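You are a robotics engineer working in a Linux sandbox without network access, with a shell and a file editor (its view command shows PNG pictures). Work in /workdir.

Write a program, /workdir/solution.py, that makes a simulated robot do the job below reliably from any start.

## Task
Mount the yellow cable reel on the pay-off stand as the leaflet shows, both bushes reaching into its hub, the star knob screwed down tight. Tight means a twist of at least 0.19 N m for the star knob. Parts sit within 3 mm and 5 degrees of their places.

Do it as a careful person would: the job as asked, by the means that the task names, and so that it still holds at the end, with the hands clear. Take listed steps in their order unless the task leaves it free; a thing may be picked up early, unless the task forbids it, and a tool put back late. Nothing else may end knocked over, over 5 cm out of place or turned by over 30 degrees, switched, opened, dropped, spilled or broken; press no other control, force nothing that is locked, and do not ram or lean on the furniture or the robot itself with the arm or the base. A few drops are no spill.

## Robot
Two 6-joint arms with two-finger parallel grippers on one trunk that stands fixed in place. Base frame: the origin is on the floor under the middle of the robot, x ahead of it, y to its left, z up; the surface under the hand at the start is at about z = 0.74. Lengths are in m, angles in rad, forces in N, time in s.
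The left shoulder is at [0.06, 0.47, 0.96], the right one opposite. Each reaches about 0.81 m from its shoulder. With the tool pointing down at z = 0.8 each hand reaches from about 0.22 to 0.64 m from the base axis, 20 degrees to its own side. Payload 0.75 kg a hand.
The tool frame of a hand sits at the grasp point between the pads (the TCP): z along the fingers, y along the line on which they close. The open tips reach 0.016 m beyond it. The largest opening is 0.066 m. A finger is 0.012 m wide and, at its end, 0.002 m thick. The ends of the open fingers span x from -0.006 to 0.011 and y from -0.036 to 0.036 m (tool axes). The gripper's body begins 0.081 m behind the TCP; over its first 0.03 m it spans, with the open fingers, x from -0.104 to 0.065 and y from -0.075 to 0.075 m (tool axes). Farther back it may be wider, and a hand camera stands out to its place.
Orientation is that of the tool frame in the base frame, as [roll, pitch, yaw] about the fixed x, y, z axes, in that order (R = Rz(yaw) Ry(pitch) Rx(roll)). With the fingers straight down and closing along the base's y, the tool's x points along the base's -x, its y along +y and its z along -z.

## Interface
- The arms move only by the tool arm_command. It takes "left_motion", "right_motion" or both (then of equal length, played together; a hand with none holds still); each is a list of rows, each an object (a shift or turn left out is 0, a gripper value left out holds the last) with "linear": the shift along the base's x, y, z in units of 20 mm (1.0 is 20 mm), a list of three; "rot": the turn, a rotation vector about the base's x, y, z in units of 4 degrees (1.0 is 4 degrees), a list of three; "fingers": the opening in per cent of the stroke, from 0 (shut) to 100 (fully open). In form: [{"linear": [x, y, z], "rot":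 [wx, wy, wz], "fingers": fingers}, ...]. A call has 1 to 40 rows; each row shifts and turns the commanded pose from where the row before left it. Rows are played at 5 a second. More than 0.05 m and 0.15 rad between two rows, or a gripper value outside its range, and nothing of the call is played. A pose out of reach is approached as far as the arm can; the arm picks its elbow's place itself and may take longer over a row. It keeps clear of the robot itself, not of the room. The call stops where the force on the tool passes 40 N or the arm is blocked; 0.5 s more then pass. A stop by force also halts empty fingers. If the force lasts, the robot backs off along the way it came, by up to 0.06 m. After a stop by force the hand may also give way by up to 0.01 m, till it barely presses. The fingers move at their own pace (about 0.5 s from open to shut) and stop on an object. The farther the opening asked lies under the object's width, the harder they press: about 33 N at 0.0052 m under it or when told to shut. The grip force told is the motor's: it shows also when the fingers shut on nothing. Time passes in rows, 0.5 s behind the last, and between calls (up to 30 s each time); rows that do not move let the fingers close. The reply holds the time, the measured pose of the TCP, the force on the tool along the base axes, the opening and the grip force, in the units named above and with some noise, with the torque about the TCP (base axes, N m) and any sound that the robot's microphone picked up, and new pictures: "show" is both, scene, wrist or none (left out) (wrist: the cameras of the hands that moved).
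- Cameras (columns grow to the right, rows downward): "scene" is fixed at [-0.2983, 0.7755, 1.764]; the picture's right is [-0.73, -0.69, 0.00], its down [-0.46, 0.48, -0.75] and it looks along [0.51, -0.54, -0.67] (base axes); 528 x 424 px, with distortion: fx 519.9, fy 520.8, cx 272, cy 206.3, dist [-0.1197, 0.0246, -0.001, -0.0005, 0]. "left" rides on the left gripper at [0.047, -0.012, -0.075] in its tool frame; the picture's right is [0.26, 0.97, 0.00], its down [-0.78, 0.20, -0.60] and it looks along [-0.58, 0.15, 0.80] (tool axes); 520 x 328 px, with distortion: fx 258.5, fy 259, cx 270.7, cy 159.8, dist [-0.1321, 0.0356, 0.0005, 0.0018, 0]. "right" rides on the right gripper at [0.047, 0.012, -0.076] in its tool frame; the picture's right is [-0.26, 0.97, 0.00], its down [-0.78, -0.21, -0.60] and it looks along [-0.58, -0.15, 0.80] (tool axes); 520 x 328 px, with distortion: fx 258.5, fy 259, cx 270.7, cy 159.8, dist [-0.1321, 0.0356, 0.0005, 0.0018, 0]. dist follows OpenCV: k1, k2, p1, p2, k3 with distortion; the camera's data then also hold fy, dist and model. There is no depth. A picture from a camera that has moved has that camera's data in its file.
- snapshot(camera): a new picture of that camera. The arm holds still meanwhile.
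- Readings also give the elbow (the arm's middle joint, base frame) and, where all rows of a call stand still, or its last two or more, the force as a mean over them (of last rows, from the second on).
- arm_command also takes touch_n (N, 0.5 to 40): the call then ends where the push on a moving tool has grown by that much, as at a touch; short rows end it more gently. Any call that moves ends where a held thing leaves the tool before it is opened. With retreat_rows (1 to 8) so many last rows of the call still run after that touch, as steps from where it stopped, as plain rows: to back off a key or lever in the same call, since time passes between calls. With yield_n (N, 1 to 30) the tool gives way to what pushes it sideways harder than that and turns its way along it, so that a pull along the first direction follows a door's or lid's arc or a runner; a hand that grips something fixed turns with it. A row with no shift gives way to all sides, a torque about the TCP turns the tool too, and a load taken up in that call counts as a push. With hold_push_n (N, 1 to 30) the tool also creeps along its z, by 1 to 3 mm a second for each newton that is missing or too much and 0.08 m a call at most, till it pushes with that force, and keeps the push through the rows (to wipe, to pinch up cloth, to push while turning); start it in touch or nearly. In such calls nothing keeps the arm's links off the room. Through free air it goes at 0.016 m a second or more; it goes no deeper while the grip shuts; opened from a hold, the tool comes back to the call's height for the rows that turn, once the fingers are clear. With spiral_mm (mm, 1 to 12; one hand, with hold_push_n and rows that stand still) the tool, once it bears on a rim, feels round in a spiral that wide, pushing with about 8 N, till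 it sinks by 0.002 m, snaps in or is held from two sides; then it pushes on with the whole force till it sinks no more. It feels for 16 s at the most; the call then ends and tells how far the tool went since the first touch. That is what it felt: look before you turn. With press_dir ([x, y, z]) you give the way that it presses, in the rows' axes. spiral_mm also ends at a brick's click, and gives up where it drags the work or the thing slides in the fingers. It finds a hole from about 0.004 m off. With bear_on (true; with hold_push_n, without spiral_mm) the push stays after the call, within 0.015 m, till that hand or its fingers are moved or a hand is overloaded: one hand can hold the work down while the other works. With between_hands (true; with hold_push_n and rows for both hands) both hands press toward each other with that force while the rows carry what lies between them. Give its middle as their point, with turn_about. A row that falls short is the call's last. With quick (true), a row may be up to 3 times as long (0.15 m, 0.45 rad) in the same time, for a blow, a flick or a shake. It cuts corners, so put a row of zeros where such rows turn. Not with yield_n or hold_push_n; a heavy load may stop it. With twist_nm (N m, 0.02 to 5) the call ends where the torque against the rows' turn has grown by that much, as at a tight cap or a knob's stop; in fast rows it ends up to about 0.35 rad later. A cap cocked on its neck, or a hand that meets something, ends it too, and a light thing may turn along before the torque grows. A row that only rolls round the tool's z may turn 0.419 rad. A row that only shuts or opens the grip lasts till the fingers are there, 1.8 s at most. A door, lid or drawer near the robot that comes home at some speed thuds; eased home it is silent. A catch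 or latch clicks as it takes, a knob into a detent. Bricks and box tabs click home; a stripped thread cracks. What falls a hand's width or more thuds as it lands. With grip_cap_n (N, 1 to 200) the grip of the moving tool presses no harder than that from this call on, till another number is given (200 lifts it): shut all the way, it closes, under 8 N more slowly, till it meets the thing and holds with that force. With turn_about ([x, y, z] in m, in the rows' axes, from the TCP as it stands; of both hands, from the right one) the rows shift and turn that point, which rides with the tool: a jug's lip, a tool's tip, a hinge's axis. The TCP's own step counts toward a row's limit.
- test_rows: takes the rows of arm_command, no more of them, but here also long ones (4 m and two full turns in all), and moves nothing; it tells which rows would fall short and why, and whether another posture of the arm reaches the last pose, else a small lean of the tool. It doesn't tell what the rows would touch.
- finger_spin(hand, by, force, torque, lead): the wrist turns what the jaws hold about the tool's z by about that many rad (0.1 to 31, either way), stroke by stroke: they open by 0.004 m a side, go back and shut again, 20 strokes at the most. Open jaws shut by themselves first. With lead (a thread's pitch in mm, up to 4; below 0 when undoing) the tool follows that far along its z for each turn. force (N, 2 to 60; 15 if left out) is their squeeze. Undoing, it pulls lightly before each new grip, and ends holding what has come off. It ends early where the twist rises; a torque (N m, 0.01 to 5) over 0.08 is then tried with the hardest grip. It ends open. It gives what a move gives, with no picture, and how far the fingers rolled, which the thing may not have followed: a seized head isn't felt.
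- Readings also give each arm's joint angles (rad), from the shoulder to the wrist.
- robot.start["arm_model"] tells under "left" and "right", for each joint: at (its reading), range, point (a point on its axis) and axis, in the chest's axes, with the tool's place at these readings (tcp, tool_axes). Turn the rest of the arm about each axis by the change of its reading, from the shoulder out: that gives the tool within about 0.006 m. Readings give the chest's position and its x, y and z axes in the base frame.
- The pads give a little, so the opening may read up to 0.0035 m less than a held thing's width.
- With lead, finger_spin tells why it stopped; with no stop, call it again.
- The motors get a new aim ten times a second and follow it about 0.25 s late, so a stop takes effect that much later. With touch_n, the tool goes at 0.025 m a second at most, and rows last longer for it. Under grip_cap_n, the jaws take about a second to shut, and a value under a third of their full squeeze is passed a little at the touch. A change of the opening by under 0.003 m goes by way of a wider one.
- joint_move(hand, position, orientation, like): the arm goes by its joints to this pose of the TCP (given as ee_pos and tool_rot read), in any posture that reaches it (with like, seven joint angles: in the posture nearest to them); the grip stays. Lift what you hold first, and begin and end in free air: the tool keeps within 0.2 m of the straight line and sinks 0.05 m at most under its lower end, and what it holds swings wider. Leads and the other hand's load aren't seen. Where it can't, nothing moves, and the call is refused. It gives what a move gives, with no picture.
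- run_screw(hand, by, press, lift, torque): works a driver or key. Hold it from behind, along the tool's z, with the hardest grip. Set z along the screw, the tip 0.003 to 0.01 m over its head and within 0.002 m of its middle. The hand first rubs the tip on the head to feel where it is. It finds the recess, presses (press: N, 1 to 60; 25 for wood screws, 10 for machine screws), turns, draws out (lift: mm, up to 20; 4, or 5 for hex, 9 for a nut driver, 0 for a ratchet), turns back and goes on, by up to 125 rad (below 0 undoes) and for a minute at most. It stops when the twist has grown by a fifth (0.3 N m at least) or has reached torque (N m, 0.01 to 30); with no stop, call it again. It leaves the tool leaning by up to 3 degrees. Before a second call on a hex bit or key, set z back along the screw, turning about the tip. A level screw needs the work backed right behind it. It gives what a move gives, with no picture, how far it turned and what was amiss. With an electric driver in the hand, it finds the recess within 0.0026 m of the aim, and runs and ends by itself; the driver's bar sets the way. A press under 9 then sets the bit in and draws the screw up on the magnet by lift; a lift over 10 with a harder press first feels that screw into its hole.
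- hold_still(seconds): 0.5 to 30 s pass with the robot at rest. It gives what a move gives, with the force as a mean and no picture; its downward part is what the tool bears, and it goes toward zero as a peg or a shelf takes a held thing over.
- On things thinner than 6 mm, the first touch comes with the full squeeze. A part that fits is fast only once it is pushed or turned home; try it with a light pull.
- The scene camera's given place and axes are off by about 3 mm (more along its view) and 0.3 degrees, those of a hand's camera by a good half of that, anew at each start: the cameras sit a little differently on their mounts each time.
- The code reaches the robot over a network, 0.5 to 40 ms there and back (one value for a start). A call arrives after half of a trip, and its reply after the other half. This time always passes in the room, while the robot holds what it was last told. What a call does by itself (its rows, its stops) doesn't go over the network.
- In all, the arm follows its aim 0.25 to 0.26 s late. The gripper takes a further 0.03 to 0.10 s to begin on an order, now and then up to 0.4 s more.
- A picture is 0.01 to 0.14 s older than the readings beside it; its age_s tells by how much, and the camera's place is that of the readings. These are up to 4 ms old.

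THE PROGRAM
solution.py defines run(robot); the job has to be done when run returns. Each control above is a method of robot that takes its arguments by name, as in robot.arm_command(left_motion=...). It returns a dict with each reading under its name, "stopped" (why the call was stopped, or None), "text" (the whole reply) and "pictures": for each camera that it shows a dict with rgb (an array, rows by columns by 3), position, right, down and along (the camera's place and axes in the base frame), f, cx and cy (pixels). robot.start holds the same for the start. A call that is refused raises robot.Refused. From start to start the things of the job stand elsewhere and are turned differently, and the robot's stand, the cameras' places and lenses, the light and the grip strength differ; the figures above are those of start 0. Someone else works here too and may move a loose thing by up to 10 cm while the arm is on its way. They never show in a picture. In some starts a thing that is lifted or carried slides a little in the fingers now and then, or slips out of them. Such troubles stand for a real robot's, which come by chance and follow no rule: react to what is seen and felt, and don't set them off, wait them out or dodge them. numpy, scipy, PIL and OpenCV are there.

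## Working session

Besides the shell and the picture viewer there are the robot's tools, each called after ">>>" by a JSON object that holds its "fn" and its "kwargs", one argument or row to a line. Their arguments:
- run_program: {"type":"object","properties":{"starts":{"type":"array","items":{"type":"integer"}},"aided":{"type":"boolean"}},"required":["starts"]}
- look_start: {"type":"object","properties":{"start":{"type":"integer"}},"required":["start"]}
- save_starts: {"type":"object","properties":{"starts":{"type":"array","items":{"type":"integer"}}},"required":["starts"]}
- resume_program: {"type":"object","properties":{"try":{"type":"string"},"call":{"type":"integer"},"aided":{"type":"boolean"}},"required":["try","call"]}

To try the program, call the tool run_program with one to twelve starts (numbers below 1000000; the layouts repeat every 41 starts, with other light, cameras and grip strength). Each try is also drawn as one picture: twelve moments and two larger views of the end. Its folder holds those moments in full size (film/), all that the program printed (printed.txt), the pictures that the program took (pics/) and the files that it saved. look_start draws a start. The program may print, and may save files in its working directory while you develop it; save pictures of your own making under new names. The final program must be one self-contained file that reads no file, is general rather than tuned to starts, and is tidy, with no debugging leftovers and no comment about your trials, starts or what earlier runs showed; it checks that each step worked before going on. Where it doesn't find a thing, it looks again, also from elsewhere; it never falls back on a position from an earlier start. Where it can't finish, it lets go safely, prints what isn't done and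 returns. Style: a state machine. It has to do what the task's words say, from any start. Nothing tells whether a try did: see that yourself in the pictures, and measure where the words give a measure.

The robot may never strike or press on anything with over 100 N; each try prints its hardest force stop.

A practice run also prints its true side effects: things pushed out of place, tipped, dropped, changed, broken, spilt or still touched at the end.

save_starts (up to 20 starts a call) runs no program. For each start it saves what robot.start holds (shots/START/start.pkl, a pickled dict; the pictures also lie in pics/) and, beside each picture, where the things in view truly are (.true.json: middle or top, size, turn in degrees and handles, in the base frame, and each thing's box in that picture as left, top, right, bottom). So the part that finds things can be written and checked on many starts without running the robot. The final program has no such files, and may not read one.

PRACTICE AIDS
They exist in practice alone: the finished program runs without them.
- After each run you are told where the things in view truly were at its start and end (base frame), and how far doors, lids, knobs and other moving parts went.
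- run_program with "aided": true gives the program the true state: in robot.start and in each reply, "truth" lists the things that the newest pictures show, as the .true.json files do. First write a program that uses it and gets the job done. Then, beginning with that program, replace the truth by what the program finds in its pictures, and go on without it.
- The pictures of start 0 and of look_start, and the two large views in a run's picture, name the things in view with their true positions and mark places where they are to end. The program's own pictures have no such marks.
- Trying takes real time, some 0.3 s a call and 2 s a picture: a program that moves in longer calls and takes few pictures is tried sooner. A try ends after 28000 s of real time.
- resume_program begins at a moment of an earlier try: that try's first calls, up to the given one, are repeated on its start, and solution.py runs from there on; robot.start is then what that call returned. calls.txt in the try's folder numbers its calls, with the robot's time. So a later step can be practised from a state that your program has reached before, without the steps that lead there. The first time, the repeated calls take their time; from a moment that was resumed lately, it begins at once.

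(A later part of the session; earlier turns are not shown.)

>>> {"fn": "run_program", "kwargs": {
  "starts": [328,329,331,332,334,335,336,338,339,340,342,343],
  "aided": true
}}

```text
start 328: the program ran to its end; ended at 661 s after 379 calls; force stops 0; side effects: none; picture: runs/052_start328/film.png
truly, at the start (base frame, m): cork brake disc middle [0.433, -0.043, 0.744], turned 145.0 degrees; flanged bush middle [0.446, -0.203, 0.752], turned -19.0 degrees; yellow cable reel middle [0.462, 0.325, 0.773], turned -90.0 degrees; flanged bush middle [0.331, -0.103, 0.752], turned -106.0 degrees; brake spring middle [0.261, 0.135, 0.751], turned -63.0 degrees; star knob middle [0.528, -0.14, 0.752], turned -21.0 degrees
truly, at the end (base frame, m): yellow cable reel middle [0.397, 0.12, 0.812], turned -117.0 degrees; flanged bush middle [0.397, 0.12, 0.843], turned -87.0 degrees; star knob middle [0.397, 0.12, 0.89], turned 45.0 degrees; orbit crank middle [0.377, -0.765, 0.753], turned -90.0 degrees
The cork disc is mounted.
The lower bush is mounted.
Trouble: the reel is not where it was.
The reel is mounted.
The upper bush is mounted.
Trouble: TEST DROP.
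The spring is not on the spindle.
The spring is mounted.
The star knob is turned down with a twist of 0.81 N m.
The reel is mounted and the star knob is tight.

start 329: the program ran to its end; ended at 623 s after 331 calls; force stops 0; side effects: none; picture: runs/052_start329/film.png
truly, at the start (base frame, m): cork brake disc middle [0.256, 0.037, 0.744], turned 36.0 degrees; flanged bush middle [0.284, -0.071, 0.752], turned 36.0 degrees; yellow cable reel middle [0.486, 0.261, 0.773], turned 86.0 degrees; flanged bush middle [0.404, -0.152, 0.752], turned -67.0 degrees; brake spring middle [0.468, -0.253, 0.751], turned 113.0 degrees; star knob middle [0.363, -0.069, 0.752], turned 82.0 degrees
truly, at the end (base frame, m): yellow cable reel middle [0.397, 0.07, 0.812], turned 62.0 degrees; flanged bush middle [0.397, 0.07, 0.843], turned -79.0 degrees; brake spring middle [0.397, 0.07, 0.866], turned -46.0 degrees; star knob middle [0.397, 0.07, 0.89], turned 43.0 degrees; orbit crank middle [0.377, -0.815, 0.753], turned -90.0 degrees
The cork disc is mounted.
The lower bush is mounted.
The reel is mounted.
The upper bush is mounted.
Trouble: TEST DROP.
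The spring is mounted.
The star knob is turned down with a twist of 0.81 N m.
The reel is mounted and the star knob is tight.

start 331: the program ran to its end; ended at 450 s after 309 calls; force stops 0; side effects: none; picture: runs/052_start331/film.png
truly, at the start (base frame, m): cork brake disc middle [0.406, -0.222, 0.744], turned -68.0 degrees; flanged bush middle [0.46, -0.483, 0.752], turned 21.0 degrees; yellow cable reel middle [0.525, 0.138, 0.773], turned 2.0 degrees; flanged bush middle [0.54, -0.219, 0.752], turned -73.0 degrees; brake spring middle [0.401, -0.367, 0.751], turned 80.0 degrees; star knob middle [0.606, -0.439, 0.752], turned 52.0 degrees
truly, at the end (base frame, m): yellow cable reel middle [0.546, -0.08, 0.812], turned -66.0 degrees; flanged bush middle [0.547, -0.08, 0.843], turned -96.0 degrees; brake spring middle [0.364, -0.364, 0.753], turned -2.0 degrees; star knob middle [0.606, -0.439, 0.752], turned 52.0 degrees
The cork disc is mounted.
The lower bush is mounted.
The reel is mounted.
The upper bush is stuck above its seat.
The upper bush is mounted.
Trouble: TEST DROP.
The spring is nowhere to be seen.
Not done: spring, star knob.

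start 332: the program ran to its end; ended at 804 s after 478 calls; force stops 0; side effects: none; picture: runs/052_start332/film.png
truly, at the start (base frame, m): cork brake disc middle [0.249, -0.061, 0.744], turned -160.0 degrees; flanged bush middle [0.495, -0.279, 0.752], turned -124.0 degrees; yellow cable reel middle [0.384, 0.272, 0.773], turned 107.0 degrees; flanged bush middle [0.363, -0.171, 0.752], turned -90.0 degrees; brake spring middle [0.281, -0.242, 0.751], turned -5.0 degrees; star knob middle [0.507, -0.124, 0.752], turned 133.0 degrees
truly, at the end (base frame, m): yellow cable reel middle [0.397, 0.02, 0.812], turned 96.0 degrees; flanged bush middle [0.397, 0.02, 0.843], turned -44.0 degrees; brake spring middle [0.397, 0.02, 0.866], turned -87.0 degrees; star knob middle [0.397, 0.02, 0.89], turned 131.0 degrees
The cork disc is mounted.
The lower bush is mounted.
The reel is mounted.
The upper bush is mounted.
Trouble: TEST DROP.
The spring is not on the spindle.
Trouble: the spring does not go over the stud.
Trouble: the spring does not go over the stud.
Trouble: the spring does not go over the stud.
The spring is not on the spindle.
The spring is mounted.
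The star knob is turned down with a twist of 0.67 N m.
The reel is mounted and the star knob is tight.

start 334: the program ran to its end; ended at 832 s after 489 calls; force stops 0; side effects: none; picture: runs/052_start334/film.png
truly, at the start (base frame, m): cork brake disc middle [0.362, -0.332, 0.744], turned -23.0 degrees; flanged bush middle [0.626, -0.288, 0.752], turned 55.0 degrees; yellow cable reel middle [0.46, 0.375, 0.773], turned 65.0 degrees; flanged bush middle [0.365, -0.124, 0.752], turned -112.0 degrees; brake spring middle [0.535, -0.243, 0.751], turned -130.0 degrees; star knob middle [0.604, -0.074, 0.752], turned -120.0 degrees
truly, at the end (base frame, m): yellow cable reel middle [0.497, 0.07, 0.812], turned 56.0 degrees; flanged bush middle [0.497, 0.07, 0.843], turned -91.0 degrees; brake spring middle [0.497, 0.07, 0.866], turned -121.0 degrees; star knob middle [0.497, 0.07, 0.89], turned -27.0 degrees
The cork disc is mounted.
Trouble: the lower bush is not where it was.
The lower bush is mounted.
The reel is mounted.
The upper bush is mounted.
Trouble: TEST DROP.
The spring is mounted.
The star knob is turned down with a twist of 0.77 N m.
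The reel is mounted and the star knob is tight.

start 335: the program ran to its end; ended at 687 s after 398 calls; force stops 0; side effects: none; picture: runs/052_start335/film.png
truly, at the start (base frame, m): cork brake disc middle [0.426, -0.304, 0.744], turned -7.0 degrees; flanged bush middle [0.239, -0.066, 0.752], turned 25.0 degrees; yellow cable reel middle [0.337, 0.27, 0.773], turned -120.0 degrees; flanged bush middle [0.326, -0.147, 0.752], turned -82.0 degrees; brake spring middle [0.387, -0.084, 0.751], turned -141.0 degrees; star knob middle [0.451, -0.11, 0.752], turned -169.0 degrees
truly, at the end (base frame, m): yellow cable reel middle [0.397, 0.069, 0.812], turned -136.0 degrees; flanged bush middle [0.397, 0.07, 0.843], turned -109.0 degrees; brake spring middle [0.397, 0.07, 0.866], turned -107.0 degrees; star knob middle [0.397, 0.07, 0.89], turned 163.0 degrees; orbit crank middle [0.377, -0.815, 0.753], turned -90.0 degrees
The cork disc is mounted.
The lower bush is mounted.
The reel is mounted.
The upper bush is stuck above its seat.
The upper bush is mounted.
Trouble: TEST DROP.
Trouble: the spring is not where it was.
The spring is mounted.
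The star knob is turned down with a twist of 0.73 N m.
The reel is mounted and the star knob is tight.

start 336: the program ran to its end; ended at 680 s after 389 calls; force stops 0; side effects: none; picture: runs/052_start336/film.png
truly, at the start (base frame, m): cork brake disc middle [0.357, 0.015, 0.744], turned 134.0 degrees; flanged bush middle [0.462, -0.239, 0.752], turned 53.0 degrees; yellow cable reel middle [0.471, 0.325, 0.773], turned 17.0 degrees; flanged bush middle [0.416, -0.101, 0.752], turned -76.0 degrees; brake spring middle [0.326, 0.121, 0.751], turned 134.0 degrees; star knob middle [0.555, -0.215, 0.752], turned -21.0 degrees
truly, at the end (base frame, m): yellow cable reel middle [0.498, 0.12, 0.812], turned -3.0 degrees; flanged bush middle [0.497, 0.12, 0.843], turned -33.0 degrees; brake spring middle [0.497, 0.121, 0.866], turned 174.0 degrees; star knob middle [0.497, 0.12, 0.89], turned 36.0 degrees; orbit crank middle [0.477, -0.765, 0.753], turned -90.0 degrees
Trouble: the cork disc is not where it was.
The cork disc is mounted.
The lower bush is mounted.
The reel is mounted.
The upper bush is mounted.
Trouble: TEST DROP.
The spring is mounted.
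The star knob is turned down with a twist of 0.81 N m.
The reel is mounted and the star knob is tight.

start 338: the program ran to its end; ended at 494 s after 323 calls; force stops 0; side effects: none; picture: runs/052_start338/film.png
truly, at the start (base frame, m): cork brake disc middle [0.466, -0.239, 0.744], turned -7.0 degrees; flanged bush middle [0.337, -0.29, 0.752], turned -123.0 degrees; yellow cable reel middle [0.476, 0.315, 0.773], turned 90.0 degrees; flanged bush middle [0.538, -0.099, 0.752], turned -101.0 degrees; brake spring middle [0.303, -0.164, 0.751], turned -86.0 degrees; star knob middle [0.392, -0.086, 0.752], turned -171.0 degrees; pay-off leaflet middle [0.702, -0.002, 0.873], turned -91.0 degrees
truly, at the end (base frame, m): yellow cable reel middle [0.497, 0.07, 0.812], turned 77.0 degrees; flanged bush middle [0.497, 0.07, 0.843], turned -44.0 degrees; brake spring middle [0.392, -0.089, 0.775], turned -72.0 degrees; star knob middle [0.392, -0.086, 0.752], turned -171.0 degrees
The cork disc is mounted.
The lower bush is mounted.
The reel is mounted.
The upper bush is mounted.
Trouble: TEST DROP.
The spring is nowhere to be seen.
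Not done: spring, star knob.

start 339: the program ran to its end; ended at 940 s after 517 calls; force stops 0; side effects: none; picture: runs/052_start339/film.png
truly, at the start (base frame, m): cork brake disc middle [0.327, -0.221, 0.744], turned 18.0 degrees; flanged bush middle [0.265, -0.052, 0.752], turned -13.0 degrees; yellow cable reel middle [0.357, 0.252, 0.773], turned -76.0 degrees; flanged bush middle [0.373, -0.112, 0.752], turned -90.0 degrees; brake spring middle [0.441, -0.131, 0.751], turned -76.0 degrees; star knob middle [0.266, -0.343, 0.752], turned 49.0 degrees; pay-off leaflet middle [0.69, 0.145, 0.873], turned -91.0 degrees
truly, at the end (base frame, m): yellow cable reel middle [0.397, 0.07, 0.812], turned -90.0 degrees; flanged bush middle [0.397, 0.07, 0.843], turned -50.0 degrees; brake spring middle [0.263, -0.029, 0.753], turned -111.0 degrees; star knob middle [0.266, -0.343, 0.752], turned 49.0 degrees; orbit crank middle [0.377, -0.815, 0.753], turned -90.0 degrees
The cork disc is mounted.
The lower bush is mounted.
The reel is mounted.
The upper bush is mounted.
Trouble: TEST DROP.
Trouble: the spring is not in the fingers.
Trouble: the left arm was stopped: stopped in row 7 (left hand): the held thing left the tool; the commanded pose is now the measured one.
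Trouble: the spring is not in the fingers.
Trouble: too many attempts.
Not done: spring, star knob.

start 340: the program ran to its end; ended at 625 s after 349 calls; force stops 0; side effects: none; picture: runs/052_start340/film.png
truly, at the start (base frame, m): cork brake disc middle [0.395, -0.079, 0.744], turned 87.0 degrees; flanged bush middle [0.484, -0.085, 0.752], turned -77.0 degrees; yellow cable reel middle [0.397, 0.291, 0.773], turned 35.0 degrees; flanged bush middle [0.301, -0.147, 0.752], turned -109.0 degrees; brake spring middle [0.455, -0.149, 0.751], turned 18.0 degrees; star knob middle [0.249, -0.019, 0.752], turned 135.0 degrees; pay-off leaflet middle [0.703, 0.014, 0.873], turned -85.0 degrees
truly, at the end (base frame, m): yellow cable reel middle [0.397, 0.07, 0.812], turned 12.0 degrees; flanged bush middle [0.397, 0.07, 0.843], turned -154.0 degrees; brake spring middle [0.397, 0.069, 0.866], turned 163.0 degrees; star knob middle [0.397, 0.07, 0.89], turned -125.0 degrees; orbit crank middle [0.377, -0.815, 0.753], turned -90.0 degrees
Trouble: the cork disc is not where it was.
The cork disc is mounted.
The lower bush is mounted.
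The reel is mounted.
The upper bush is mounted.
Trouble: TEST DROP.
The spring is mounted.
The star knob is turned down with a twist of 0.63 N m.
The reel is mounted and the star knob is tight.

start 342: the program ran to its end; ended at 588 s after 320 calls; force stops 0; side effects: none; picture: runs/052_start342/film.png
truly, at the start (base frame, m): 
truly, at the end (base frame, m): yellow cable reel middle [0.397, 0.07, 0.812], turned -153.0 degrees; flanged bush middle [0.397, 0.07, 0.843], turned -25.0 degrees; brake spring middle [0.397, 0.07, 0.866], turned -1.0 degrees; star knob middle [0.397, 0.07, 0.89], turned -66.0 degrees; orbit crank middle [0.377, -0.815, 0.753], turned -90.0 degrees
The cork disc is mounted.
The lower bush is mounted.
The reel is mounted.
The upper bush is mounted.
Trouble: TEST DROP.
The spring is mounted.
The star knob is turned down with a twist of 0.79 N m.
The reel is mounted and the star knob is tight.

start 343: the program ran to its end; ended at 566 s after 314 calls; force stops 0; side effects: none; picture: runs/052_start343/film.png
truly, at the start (base frame, m): 
truly, at the end (base frame, m): yellow cable reel middle [0.447, -0.08, 0.812], turned -86.0 degrees; flanged bush middle [0.447, -0.08, 0.843], turned -85.0 degrees; brake spring middle [0.447, -0.08, 0.866], turned -83.0 degrees; star knob middle [0.447, -0.08, 0.89], turned -31.0 degrees
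The cork disc is mounted.
The lower bush is mounted.
The reel is mounted.
The upper bush is mounted.
Trouble: the right hand cannot reach a pose on its way.
The spring is mounted.
The star knob is turned down with a twist of 0.67 N m.
The reel is mounted and the star knob is tight.
```

```bash
cd /workdir; ls; wc -l src/*.py; ls runs | tail -15
```

```text
a.py
b.py
build.sh
c.py
cal1.pkl
cal1.py
cal2.py
cal3.py
d1.py
d2.py
d3.py
d4.py
d5.py
d6.py
d7.py
d8.py
d9.py
dbg.txt
dev.py
dev_old.py
dims.py
ed.py
exp.py
exp_drop.py
exp_drop2.py
exp_knob.py
exp_miss.py
exp_reel.py
exp_spring.py
exp_spring2.py
exp_spring3.py
exp_stack.py
exp_turn.py
fin1.py
fin2.py
final_048.py
fr1.py
fr2.py
fr3.py
fr4.py
g1.py
g2.py
geo.py
j1.py
j2.py
lay.pkl
lay.py
lib0.py
lint.py
mkdrops.py
mont.py
pics
pl1.py
r1.py
r2.py
r3.py
r4.py
rooms.pkl
runs
sc0.py
sc1.py
sc2.py
sd0.py
sd1.py
sd2.py
sd3.py
sd4.py
sd5.py
sd6.py
sh_.sh
shots
sl.py
sm.py
solution.py
sp0.py
sp1.py
sp2.py
sp3.py
sp4.py
sp5.py
sp6.py
sp7.py
spchk.pkl
spdrop.pkl
spref.pkl
springs.pkl
src
src_035plus
src_041
src_044
src_046
src_047
src_051pre
src_pre_recovery
st1.py
st2.py
st3.py
st4.py
start0
sv.out
sv.py
sv2.py
t2.py
t3.py
t4.py
t5.py
t6.py
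t7.py
t8.py
t9.py
t_core.py
tl.py
v.py
view
   106 src/10_base.py
   206 src/20_view.py
   198 src/30_shapes.py
   304 src/40_find.py
   269 src/50_arm.py
   448 src/60_plan.py
   661 src/70_job.py
  2192 total
051_start364
051_start366
051_start39
052_start328
052_start329
052_start331
052_start332
052_start334
052_start335
052_start336
052_start338
052_start339
052_start340
052_start342
052_start343
```

```bash
cd /workdir; cat src/70_job.py
```

```text
# ---------------------------------------------------------------- the job

# Where a hand looks for the stand: x, and y toward its own side.
STAND_SEARCH = [(0.44, 0.0), (0.40, 0.15), (0.55, -0.08), (0.32, -0.08), (0.55, 0.2)]
# Distance, turn and lean of the pictures of the stand that calibrate an arm.
STAND_VIEWS = [(0.30, -35, 0), (0.30, 35, 0), (0.30, 0, -20), (0.27, 0, 25), (0.24, 0, 0)]
# Rounds of pictures of the table: x, y toward the hand's own side, distance, turn and lean.
TABLE_VIEWS = [[(0.27, 0.12, 0.33, 0, -20), (0.55, 0.28, 0.33, 0, 0), (0.40, 0.32, 0.40, 0, -10)],
               [(0.33, 0.48, 0.33, 0, -15), (0.55, 0.50, 0.35, 0, 0), (0.60, 0.12, 0.35, 0, 0),
                (0.42, 0.0, 0.38, 0, -5), (0.25, 0.0, 0.33, 0, -15), (0.36, 0.22, 0.30, 40, -10)]]
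# Turn and lean of close pictures of a part that lies anyhow; the first three with a free sight are taken.
CLOSE_VIEWS = [(-45, -10), (45, -10), (0, 25), (70, 15), (-70, 15), (0, -30), (100, -5), (-100, -5)]
# Heights of a held part's underside: over the stud's tip, round the stud, and of the reel when let go.
HOVER, ON_STUD, REEL_RELEASE = Stand.top + 6 * MM, Stand.top - 13 * MM, 57 * MM
# The knob's underside when it has dropped over the stud's tip, and the limit below which it has.
KNOB_STARTED, KNOB_SUNK = Stand.top - 4 * MM, Stand.top - 1.5 * MM
KNOB_PULL = 4
# The twist at which the knob is left, as the motors read it with their own friction.
TIGHT_TWIST = 0.6
MOST_TROUBLES, MOST_ATTEMPTS = 14, 36


class Job:
    """The state machine: each state is a method that returns the next state, or None at the end.

    at first        calibrate -> survey -> choose
    each part       choose -> approach -> pick -> carry -> thread -> check -> judge -> choose
    a new grip      pick -> put_down -> choose, or search if the part was tipped over
    the reel        thread -> seat_reel -> check
    the upper bush  judge -> jiggle -> check, if it stays on the rim of the hub
    the spring      carry -> thread_spring -> check
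    the star knob   carry -> start_knob <-> try_knob -> screw <-> tighten -> inspect
    a trouble       recover -> on with the held part, or check, or search -> choose or judge; at last give_up
    """

    def __init__(self, robot):
        self.robot = robot
        self.arms = [Arm(robot, "left"), Arm(robot, "right")]
        self.room = Room(Calibration(self.arms), make_parts())
        self.reel, self.knob = self.room.parts[2], self.room.parts[5]
        self.arm, self.plan, self.held, self.strokes = self.arms[0], None, None, None
        # Where the other hand sees the held part over the spindle, less where its own arm has it.
        self.offset = np.zeros(3)
        self.views, self.troubles, self.attempts, self.setbacks = [], 0, 0, 0

    def run(self, state):
        while state is not None:
            try:
                state = state()
            except (Trouble, self.robot.Refused) as trouble:
                print(f"Trouble: {trouble}.")
                self.troubles += 1
                spent = self.troubles > MOST_TROUBLES or self.attempts > MOST_ATTEMPTS
                state = self.give_up if spent else self.recover

    def count_attempt(self):
        self.attempts += 1
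        if self.attempts > MOST_ATTEMPTS:
            raise Trouble("too many attempts")

    @property
    def next_part(self):
        return next(part for part in self.room.parts if not part.mounted)

    @property
    def part(self):
        return self.plan.part if self.plan else self.next_part

    @property
    def watcher(self):
        return self.arms[self.arm is self.arms[0]]

    # ------------------------------------------------------------ looking

    def park(self, arm):
        travel(self.room, arm, make_pose([0.30, arm.chain.shoulder[1], 1.0], tool_axes(0.0)), speed=0.24)

    def look_at(self, arm, target, distance, turn, lean):
        """A picture of the target, or None if the hand cannot get there."""
        goal = viewpoint(arm, np.asarray(target), distance, turn * DEG, lean * DEG)
        if goal is None:
            return None
        travel(self.room, arm, goal, speed=0.24)
        return arm.look()

    def examine(self, place):
        """Look at a place from three sides; tells whether the part lies there, and notes how."""
        def in_sight(turn, lean):
            goal = viewpoint(arm, place, 0.26, turn * DEG, lean * DEG)
            if goal is None or self.room.clearance(arm, goal, FULL_OPENING) < 5 * MM:
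                return False
            sight = np.linspace(place, apply(goal, arm.told_mount[:3, 3]), 40)[5:]
            return self.room.distance(sight, self.part).min() > 3 * MM

        arm = self.arm = min(self.arms, key=lambda arm: arm.radius(place))
        self.park(self.watcher)
        views = [self.look_at(arm, place, 0.26, *way) for way in [way for way in CLOSE_VIEWS if in_sight(*way)][:3]]
        return len(views) > 1 and self.room.make_out(views, self.part, place)

    def look_in_hand(self):
        """Find how the held part sits between the fingers; a spring does not stand out from the spindle."""
        view, body = self.arm.look(), self.part.body
        self.check_hold()
        if body is SPRING and self.room.on_spindle(self.held_pose()):
            return
        guess, spread = self.arm.pose @ self.held, body.spread(4, 3, 3, 3)
        fit = align(view, body, guess, spread, (8, 5, 3, 2, 1.5, 1.5))
        if fit.support < 0.7:
            wide = align(view, body, guess, 2 * spread, (22, 14, 8, 5, 3, 2, 1.5))
            fit = max(fit, wide, key=lambda fit: fit.count)
        if body is SPRING:
            # Its ragged outline tells the direction in which it lies, but not its distance or tilt.
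            expected, seen = body.middle(guess) - view.eye, body.middle(fit.pose) - view.eye
            fit.pose = nudged(guess, np.r_[0, 0, 0, seen * (seen @ expected) / (seen @ seen) - expected])
        if fit.support > 0.5:
            self.held = inverse(self.arm.pose) @ fit.pose

    def holds(self):
        return self.held is not None and abs(self.arm.opening - self.part.width) < 5 * MM

    def carries(self):
        """Whether the part has come up from where it lay and is still held."""
        return self.holds() and self.part.pose is None

    def check_hold(self):
        if not self.holds():
            raise Trouble(f"the {self.part.name} is not in the fingers")

    def watch(self, poses=()):
        """A picture of the spindle from the free hand, placed by the stand as it shows there.

        Returns it with the test for what the working hand and the parts in these poses hide.
        """
        def hidden(points, parts=()):
            to_tool = inverse(self.arm.pose)
            covered = behind_fingers(apply(to_tool, view.eye), apply(to_tool, points), self.arm.opening, 2 * MM)
            for body, pose in parts:
                covered |= body.crossings(apply(inverse(pose), view.eye), apply(inverse(pose), points), 3 * MM)[0]
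            return covered

        stack = [(part.body, part.pose) for part in self.room.parts if part.mounted] + list(poses)
        for distance, turn in ((0.34, 0), (0.38, 15), (0.38, -15)):
            view = self.look_at(self.watcher, self.room.foot + 0.05 * UP, distance, turn, 22)
            fit = view and fit_stand(view, self.room.stand, bare=False, hidden=lambda points: hidden(points, stack))
            if fit:
                view.shift(self.room.stand @ inverse(fit.pose))
                return view, hidden
        raise Trouble("the stand does not show")

    def find_on_spindle(self, part):
        """The pose of a part that sits on the spindle, at its seat or higher up, or None."""
        seat = raised(self.room.stand, part.seat)
        view, hidden = self.watch([(part.body, seat)])
        if part.body is SPRING:
            return seat if spring_seated(view, seat) else None
        play = 3 if part.body is REEL else 0.7
        best = None
        for height in np.arange(part.seat, Stand.top, 4 * MM):
            guess = raised(self.room.stand, height)
            if part.body.symmetry:
                guess = search(view, part.body, guess, 1 * MM, hidden)
            fit = align(view, part.body, guess, part.body.spread(3, play, play, 2.5), (4, 3, 2, 1.5, 1.5), hidden)
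            if fit.support < 0.7 and fit.position[2] < seat[2, 3] - 3 * MM:
                continue
            if fit.support > 0.5 and (best is None or fit.count > best.count):
                best = fit
            if fit.support > 0.7:
                break
        return best and best.pose

    # ------------------------------------------------------------ over the spindle

    def over_spindle(self, height, turn=0.0):
        """The tool's pose that holds the part on the spindle's axis with its underside at this height."""
        place = self.room.foot + UP * height - self.offset
        return holding(self.held, upright(place), self.arm.bearing(self.room.foot) + turn)

    def held_pose(self):
        return nudged(self.arm.pose @ self.held, np.r_[0, 0, 0, self.offset])

    def held_height(self):
        return self.held_pose()[2, 3] - TABLE_Z

    def threaded(self):
        return self.room.on_spindle(self.held_pose()) and self.held_height() < KNOB_SUNK

    def centre(self, height, within):
        """Bring the held part onto the spindle's axis while the other hand watches from the side.

        Along the line on which they close, the fingers fix a small part's place better than a picture.
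        """
        arm, body = self.arm, self.part.body
        spread = body.spread(2, 3, 3 if body is REEL else 0.1, 3)
        for _ in range(4):
            arm.settle(self.over_spindle(height), 0.6 * within, 2 * MM, self.held)
            self.check_hold()
            view, hidden = self.watch([(body, self.held_pose())])
            fit = align(view, body, self.held_pose(), spread, (7, 5, 3, 2, 1.5, 1.5), hidden,
                        arm.bearing(self.room.foot))
            if fit.support < 0.45:
                return
            self.offset = fit.position - (arm.pose @ self.held)[:3, 3]
            if level_distance(fit.position, self.room.foot) < within:
                return

    def lower_to(self, height):
        """Lower the held part along the spindle until it bears on something; tells whether it got down."""
        arm = self.arm
        for _ in range(3):
            arm.move(self.over_spindle(height), 0.025, rest=1, free=False, touch_n=25)
            self.check_hold()
            if self.held_height() < height + 7 * MM:
                return True
            if arm.stopped or arm.force[2] > BEARING_FORCE:
                break
            arm.aim = arm.joints + arm.lead()
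        return False

    def feel_for_bore(self):
        self.arm.command([{}] * 5, hold_push_n=6, spiral_mm=4, press_dir=[0, 0, -1])
        self.check_hold()

    def lower_past(self, edge):
        """Lower the held part past an edge of the spindle at this height.

        Where it catches, it is lifted and aimed anew, a little toward the arm, because an arm
        that presses down gives way outward; the last try is by feel.
        """
        arm, above = self.arm, edge + 7 * MM
        for inward in (0.0, 1 * MM, 2 * MM):
            if inward:
                arm.move(self.over_spindle(above), 0.025, free=False)
                self.look_in_hand()
                self.centre(above, 1.5 * MM)
                self.offset = self.offset + inward * heading(arm.bearing(self.room.foot))
                arm.settle(self.over_spindle(above), 0.6 * MM, 3 * MM, self.held, tries=3)
            if self.lower_to(edge - 13 * MM):
                return
        self.feel_for_bore()
        self.look_in_hand()
        if self.held_height() > edge - 5 * MM:
            raise Trouble(f"the {self.part.name} is caught on the spindle")

    def release_height(self):
        """The lowest height on the spindle at which the hand has room to let the part go."""
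        for height in np.arange(self.part.seat + 2 * MM, Stand.top - 25 * MM, 2 * MM):
            tool = self.over_spindle(height)
            gap = self.room.clearance(self.arm, tool, self.part.opening, self.part)
            if gap > 3 * MM and self.arm.reaches(tool):
                break
        return height

    def let_go(self, opening):
        """Open the fingers and lift the hand clear."""
        arm, grasp = self.arm, self.arm.pose
        arm.grip(opening)
        self.held, arm.laden = None, False
        arm.rise(raised(grasp, max(TABLE_Z + CARRY + 25 * MM - grasp[2, 3], 0.03)), 0.1)

    # ------------------------------------------------------------ states

    def calibrate(self):
        """Find the stand, and each arm's errors from several pictures of it."""
        calibration = self.room.calibration = Calibration(self.arms)
        self.views = []
        self.park(self.arms[1])
        for arm in self.arms:
            for x, y in STAND_SEARCH:
                view = self.look_at(arm, [x, y * np.sign(arm.chain.shoulder[1]), TABLE_Z + 0.02], 0.36, 0, 10)
                guess = view and Map([view]).stand()
                fit = guess is not None and fit_stand(view, guess, rough=True)
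                if fit:
                    break
            else:
                raise Trouble(f"the {arm.side} hand does not find the stand")
            calibration.add(view, fit)
            self.views.append(view)
            for distance, turn, lean in STAND_VIEWS:
                view = self.look_at(arm, self.room.foot + 0.02 * UP, distance, turn, lean)
                fit = view and fit_stand(view, self.room.stand, rough=calibration.count(arm) < 2)
                if fit:
                    calibration.add(view, fit)
                    self.views.append(view)
            if calibration.count(arm) < 4:
                raise Trouble(f"the {arm.side} hand sees too little of the stand")
            self.views += self.look_round(arm, TABLE_VIEWS[0])
        return self.survey

    def look_round(self, arm, places):
        """Pictures of the table on this arm's side; the arm ends parked."""
        side = np.sign(arm.chain.shoulder[1])
        views = [self.look_at(arm, [x, y * side, TABLE_Z], distance, turn * side, lean)
                 for x, y, distance, turn, lean in places]
        self.park(arm)
        return list(filter(None, views))

    def survey(self):
        """Find the leaflet and the parts, with more pictures if one is missing."""
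        parts = self.room.parts
        if len(self.room.take_in(self.views, parts)) < len(parts):
            for arm in self.arms:
                self.views += self.look_round(arm, TABLE_VIEWS[1])
            self.room.take_in(self.views, parts)
        self.views = []
        return self.choose

    def search(self):
        """Look for a part that is not where it was: round its last place first, then all over the table."""
        part = self.part
        near = [*(self.arm.pose if part.pose is None else part.pose)[:2, 3], TABLE_Z]
< truncated lines 313-340 >
...lan.grip.arm, 0
        return self.approach

    def approach(self):
        """Look at the part from close by."""
        part, grip = self.part, self.plan.grip
        self.park(self.watcher)
        travel(self.room, self.arm, part.backed_off(part.grasp_in(part.pose, grip.yaw, grip.lean)))
        if part.body is SPRING and (tilt_of(part.pose) > LEVEL or SPRING.lowest(part.pose) > 6 * MM):
            fit = fit_coils([self.arm.look()], SPRING.middle(part.pose), [part.pose[:3, :3]])
        else:
            fit = locate(self.arm.look(), part.body, part.pose, 22 * MM)
        if fit.support < 0.5:
            raise Trouble(f"the {part.name} is not where it was")
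        shift, tilt = level_distance(fit.position, part.pose[:3, 3]), tilt_of(inverse(part.pose) @ fit.pose)
        part.pose = fit.pose
        return self.pick if shift < 6 * MM and tilt < 6 * DEG else self.choose

    def pick(self):
        """Grip the part and lift it a little."""
        part, arm, (_, _, lean, yaw) = self.part, self.arm, self.plan.grip
        if part.body is KNOB:
            yaw += knob_grip_turn(part.pose, yaw)
        grasp = part.grasp_in(part.pose, yaw, lean)
        ready = nudged(grasp, np.r_[0, 0, 0, 28 * MM * (UP if tilt_of(part.pose) < LEVEL else part.pose[:3, 2])])
        arm.move(ready, 0.08, fingers=part.opening)
        arm.settle(ready, 1 * MM, 3 * MM)
        arm.move(grasp, 0.04, rest=1)
        if arm.pose[2, 3] > grasp[2, 3] + 6 * MM and arm.force[2] > BEARING_FORCE:
            raise Trouble(f"the fingers do not get down to the {part.name}")
        arm.settle(grasp, 1 * MM, 1 * MM, tries=2)
        arm.ease_off()
        arm.grip(0.0, grip_cap_n=200)
        self.held, self.offset = inverse(arm.pose) @ part.pose, np.zeros(3)
        self.check_hold()
        part.lifted, arm.laden = True, part.body is REEL
        if self.onward() in (self.carry, self.put_down):
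            arm.move(raised(arm.pose, 30 * MM), 0.06)
        part.pose = None
        self.look_in_hand()
        return self.onward()

    def onward(self):
        """The state that goes on with the held part; a reel or knob on the spindle is not lifted off."""
        if self.part is self.reel and self.threaded():
            return self.seat_reel
        if self.part.body is KNOB and self.room.on_spindle(self.held_pose()) and self.held_height() < HOVER - 3 * MM:
            return self.try_knob
        return self.carry if self.plan.stop is None else self.put_down

    def put_down(self):
        """Set the part on the table for the next grip; one that is set on its rim is looked at again."""
        part, arm, stop = self.part, self.arm, self.plan.stop

        def above(height):
            return holding(self.held, raised(stop, height), self.plan.stop_yaw)

        travel(self.room, arm, above(30 * MM), part, self.held)
        self.look_in_hand()
        arm.move(above(8 * MM), 0.04)
        arm.settle(above(8 * MM), 3 * MM, 2 * MM, self.held, tries=2)
        arm.move(above(0.0), 0.015, rest=1, free=False)
        self.check_hold()
        place = arm.pose @ self.held
        if tilt_of(stop) > LEVEL:
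            self.let_go(FULL_OPENING)
            return self.search
        part.pose, part.lifted = upright([*place[:2, 3], TABLE_Z], yaw_of(place)), False
        self.let_go(part.opening)
        return self.choose

    def carry(self):
        """Bring the part over the spindle."""
        travel(self.room, self.arm, self.over_spindle(CARRY), self.part, self.held)
        self.look_in_hand()
        self.arm.move(self.over_spindle(HOVER + 3 * MM), 0.04)
        return {KNOB: self.start_knob, SPRING: self.thread_spring}.get(self.part.body, self.thread)

    def thread(self):
        """Lower the part down the spindle and let it go at or just over its seat."""
        if self.part.body is REEL:
            self.arm.settle(self.over_spindle(HOVER), 1.5 * MM, 3 * MM, self.held)
            self.lower_to(REEL_RELEASE + 8 * MM)
            return self.seat_reel
        self.centre(HOVER, 1.2 * MM)
        self.lower_past(Stand.top)
        if self.held_height() > Stand.shoulder - 5 * MM:
            self.arm.settle(self.over_spindle(ON_STUD), 0.8 * MM, 3 * MM, self.held, tries=3)
            self.lower_past(Stand.shoulder)
        self.lower_to(self.release_height())
        self.let_go(self.part.opening)
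        return self.check

    def thread_spring(self):
        """Bring the spring, which does not stand out from the spindle, to its seat by feel."""
        arm = self.arm
        for shift in (0.0, 5 * MM, -5 * MM):
            self.offset = shift * heading(arm.bearing(self.room.foot))
            arm.settle(self.over_spindle(HOVER), 0.8 * MM, 2 * MM, self.held)
            if self.lower_to(ON_STUD):
                break
            arm.move(raised(arm.pose, HOVER + 3 * MM - self.held_height()), 0.025, free=False)
        else:
            raise Trouble("the spring does not go over the stud")
        arm.settle(self.over_spindle(ON_STUD), 0.8 * MM, 3 * MM, self.held, tries=3)
        if not self.lower_to(self.release_height()):
            self.feel_for_bore()
        if self.held_height() > Stand.shoulder - 5 * MM:
            raise Trouble("the spring is caught on the spindle")
        self.let_go(self.part.opening)
        return self.check

    def seat_reel(self):
        """Centre the reel just over the neck of the lower bush and let it down onto it."""
        self.centre(REEL_RELEASE, 0.8 * MM)
        self.let_go(self.reel.opening)
        return self.check

    def check(self):
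        """Look for the part on the spindle, with the other hand too if need be."""
        part = self.part
        part.lie(part.bodies[0], raised(self.room.stand, part.seat))
        for arm in (self.arm, self.watcher):
            self.arm = arm
            self.park(arm)
            pose = self.find_on_spindle(part)
            if pose is not None:
                part.pose = pose
                return self.judge
        print(f"The {part.name} is not on the spindle.")
        return self.search

    def judge(self):
        """See whether the part on the spindle sits in its seat; one that is stuck higher up is taken again."""
        part = self.part
        height = part.pose[2, 3] - TABLE_Z
        if part is self.knob:
            return self.screw if height < KNOB_SUNK else self.choose
        part.mounted = height < part.seat + 2.5 * MM and tilt_of(part.pose) < 4 * DEG
        print(f"The {part.name} is {'mounted' if part.mounted else 'stuck above its seat'}.")
        if part.mounted:
            part.pose = raised(self.room.stand, part.seat)
        elif part.body is NECK_DOWN_BUSH and height < self.reel.seat + REEL.height + 2 * MM and self.setbacks < 4:
            return self.jiggle
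        return self.choose

    def jiggle(self):
        """Move the reel to and fro by its flange, farther each time, so that the upper bush drops into its hub."""
        self.count_attempt()
        sway = min(5 + 1.5 * self.setbacks, 8) * MM
        self.setbacks += 1
        arm, grasp = plan_flange_grasp(self.room, self.arms, self.reel)
        self.arm = arm
        self.park(self.watcher)
        travel(self.room, arm, raised(grasp, 0.09))
        arm.move(raised(grasp, 30 * MM), 0.06, fingers=FLANGE_OPENING)
        arm.settle(raised(grasp, 30 * MM), 1 * MM, 3 * MM)
        arm.move(grasp, 0.03, rest=1)
        arm.settle(grasp, 1.5 * MM, 1.5 * MM, tries=3)
        arm.grip(0.0)
        if abs(arm.opening - 36 * MM) > 5 * MM:
            raise Trouble("the reel's flange is not between the fingers")
        middle = arm.pose
        for angle in np.array([0, 180, 45, 225, 90, 270, 135, 315]) * DEG:
            arm.move(nudged(middle, np.r_[0, 0, 0, heading(angle) * sway]), 0.008, free=False)
        arm.move(middle, 0.008, free=False)
        self.let_go(FLANGE_OPENING + 3 * MM)
        return self.check

    def start_knob(self):
        """Feel the knob onto the stud and give it the first part of a turn."""
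        arm = self.arm
        self.centre(HOVER - 2 * MM, 0.9 * MM)
        self.feel_for_bore()
        self.park(self.watcher)
        path = [self.over_spindle(self.held_height(), -turn * DEG) for turn in range(5, 91, 5)]
        arm.follow(list(takewhile(lambda tool: arm.reaches(tool, 40 * DEG), path)), rest=1, free=False)
        return self.try_knob

    def try_knob(self):
        """Pull the knob lightly; it is let go only if its thread holds."""
        arm, before = self.arm, self.held_height()
        arm.command([{}] * 12, hold_push_n=KNOB_PULL, press_dir=[0, 0, 1])
        self.check_hold()
        if self.held_height() < before + 2 * MM:
            self.knob.pose = raised(self.room.stand, KNOB_STARTED)
            self.let_go(FULL_OPENING)
            return self.screw
        arm.move(raised(arm.pose, max(HOVER + 3 * MM - self.held_height(), 0)), 0.03, free=False)
        self.count_attempt()
        self.setbacks += 1
        if self.setbacks > 4:
            raise Trouble("the star knob does not go onto its stud")
        arm.move(self.over_spindle(HOVER + 3 * MM), 0.04)
        self.look_in_hand()
        return self.start_knob

    def stroke(self, last, **options):
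        """Turn the hand round the knob's axis from where it is to this turn."""
        first = self.hand_turn()
        turns = np.linspace(first, last, int(abs(last - first) / PATH_TURN) + 2)[1:]
        self.arm.follow([self.knob_grasp(turn) for turn in turns], **options)

    def knob_grasp(self, turn):
        return knob_grasp(self.knob, self.strokes, self.knob.pose[:3, 3], turn)

    def hand_turn(self):
        return wrapped(yaw_of(self.arm.pose) + np.pi - self.arm.bearing(self.knob.pose[:3, 3]))

    def look_at_knob(self):
        """With the open fingers round the knob, find its place and its lobes as this hand sees them."""
        fit = locate(self.arm.look(), KNOB, self.knob.pose, 5 * MM)
        if fit.support < 0.5:
            raise Trouble("the star knob does not show between the fingers")
        self.knob.pose = upright(fit.position, yaw_of(fit.pose))

    def screw(self):
        """Turn the knob down stroke by stroke, with a light grip, until its twist rises."""
        self.count_attempt()
        self.strokes = plan_strokes(self.room, self.arms, self.knob)
        arm, _, half = self.strokes
        self.arm = arm
        self.park(self.watcher)
        travel(self.room, arm, raised(self.knob_grasp(0.0), 25 * MM))
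        self.look_at_knob()
        arm.move(self.knob_grasp(0.0), 0.05)
        turned = 0.0
        while turned < 8 * 2 * np.pi:
            self.stroke(half)
            arm.settle(self.knob_grasp(half), 1.2 * MM, 2.5 * MM, tries=2)
            self.stroke(-half, fingers=0.0, free=False, twist_nm=0.2, grip_cap_n=15)
            gripped, ended, turn = abs(arm.opening - self.knob.width) < 6 * MM, arm.stopped, half - self.hand_turn()
            arm.grip(self.knob.opening)
            if not gripped:
                raise Trouble("the star knob is not between the fingers")
            turned += turn
            self.knob.pose[2, 3] = max(self.knob.pose[2, 3] - 1.5 * MM * turn / (2 * np.pi), TABLE_Z + self.knob.seat)
            if ended:
                return self.tighten
        raise Trouble("the star knob turns without getting tight")

    def tighten(self):
        """With the hardest grip, turn the knob on in small steps until it is tight."""
        arm, half = self.arm, min(self.strokes.half, 60 * DEG)
        self.stroke(half - 15 * DEG)
        self.look_at_knob()
        first = half - 15 * DEG + knob_grip_turn(self.knob.pose, yaw_of(arm.pose) + np.pi)
        self.stroke(first)
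        arm.settle(self.knob_grasp(first), 1 * MM, 2 * MM, tries=3)
        arm.grip(0.0, grip_cap_n=200)
        for turn in np.arange(first, -half, -2 * DEG)[1:]:
            arm.follow([self.knob_grasp(turn)], rest=1, free=False)
            if arm.torque[2] > TIGHT_TWIST or arm.stopped:
                break
        twist = arm.torque[2]
        self.let_go(FULL_OPENING)
        if twist > TIGHT_TWIST:
            print(f"The star knob is turned down with a twist of {twist:.2f} N m.")
            return self.inspect
        return self.screw

    def inspect(self):
        """See that the tight knob is right down, and clear the hands."""
        pose = self.find_on_spindle(self.knob)
        if pose is None or pose[2, 3] > TABLE_Z + self.knob.seat + 2.5 * MM:
            raise Trouble("the star knob is not down in its place")
        self.knob.mounted = True
        for arm in self.arms:
            self.park(arm)
        print("The reel is mounted and the star knob is tight.")
        return None

    def recover(self):
        """After a trouble, go on with a part that is still carried, or else look for it."""
        if self.room.table_top is None:
            return self.calibrate
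        self.arm.command([{}])
        if self.carries():
            self.setbacks += 1
            if self.plan.stop is not None:
                self.room.barred.append(self.plan.stop[:3, 3])
            if self.plan.stop is not None or self.setbacks > 2:
                self.plan_spare_place()
            return self.onward()
        at_spindle = self.room.on_spindle(self.part.pose) if self.part.pose is not None else (
            level_distance(self.arm.pose[:3, 3], self.room.foot) < 40 * MM)
        self.let_go(self.arm.opening + 10 * MM)
        return self.check if at_spindle else self.search

    def give_up(self):
        """Set down what is held, clear the hands and tell what is left to do."""
        steps = [self.set_aside] + [partial(self.park, arm) for arm in (self.arm, self.watcher)]
        for step in steps:
            try:
                step()
            except (Trouble, self.robot.Refused) as trouble:
                print(f"Trouble: {trouble}.")
        left = [part.name for part in self.room.parts if not part.mounted]
        print("Not done: " + (", ".join(left) or "clearing the hands") + ".")
        return None

    def set_aside(self):
        """Leave a held part on the spindle if it is threaded, or else on the table."""
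        if self.carries() and not self.threaded():
            self.plan_spare_place()
            self.put_down()
        elif self.held is not None:
            self.let_go(self.part.opening)

    def plan_spare_place(self):
        """Change the plan so that the held part is put down at a free place."""
        for place in free_places(self.room, self.part, [self.arm]):
            grip = best_grip(self.room, self.arm, self.part, place, self.plan.grip.lean, MARGINS[1], taking=False)
            if grip:
                self.plan = self.plan._replace(stop=place, stop_yaw=grip.yaw)
                return
        raise Trouble(f"there is no room to put the {self.part.name} down")


def run(robot):
    job = Job(robot)
    job.run(job.calibrate)
```

```bash
cd /workdir; echo 'RESUME=[]' > exp.py; cat src/[1-7]*.py > solution.py; python lint.py solution.py; wc -l solution.py; rm -rf src_053; cp -r src src_053; cp solution.py cand_053.py
```

```text
unused local outline eye
2192 solution.py
```

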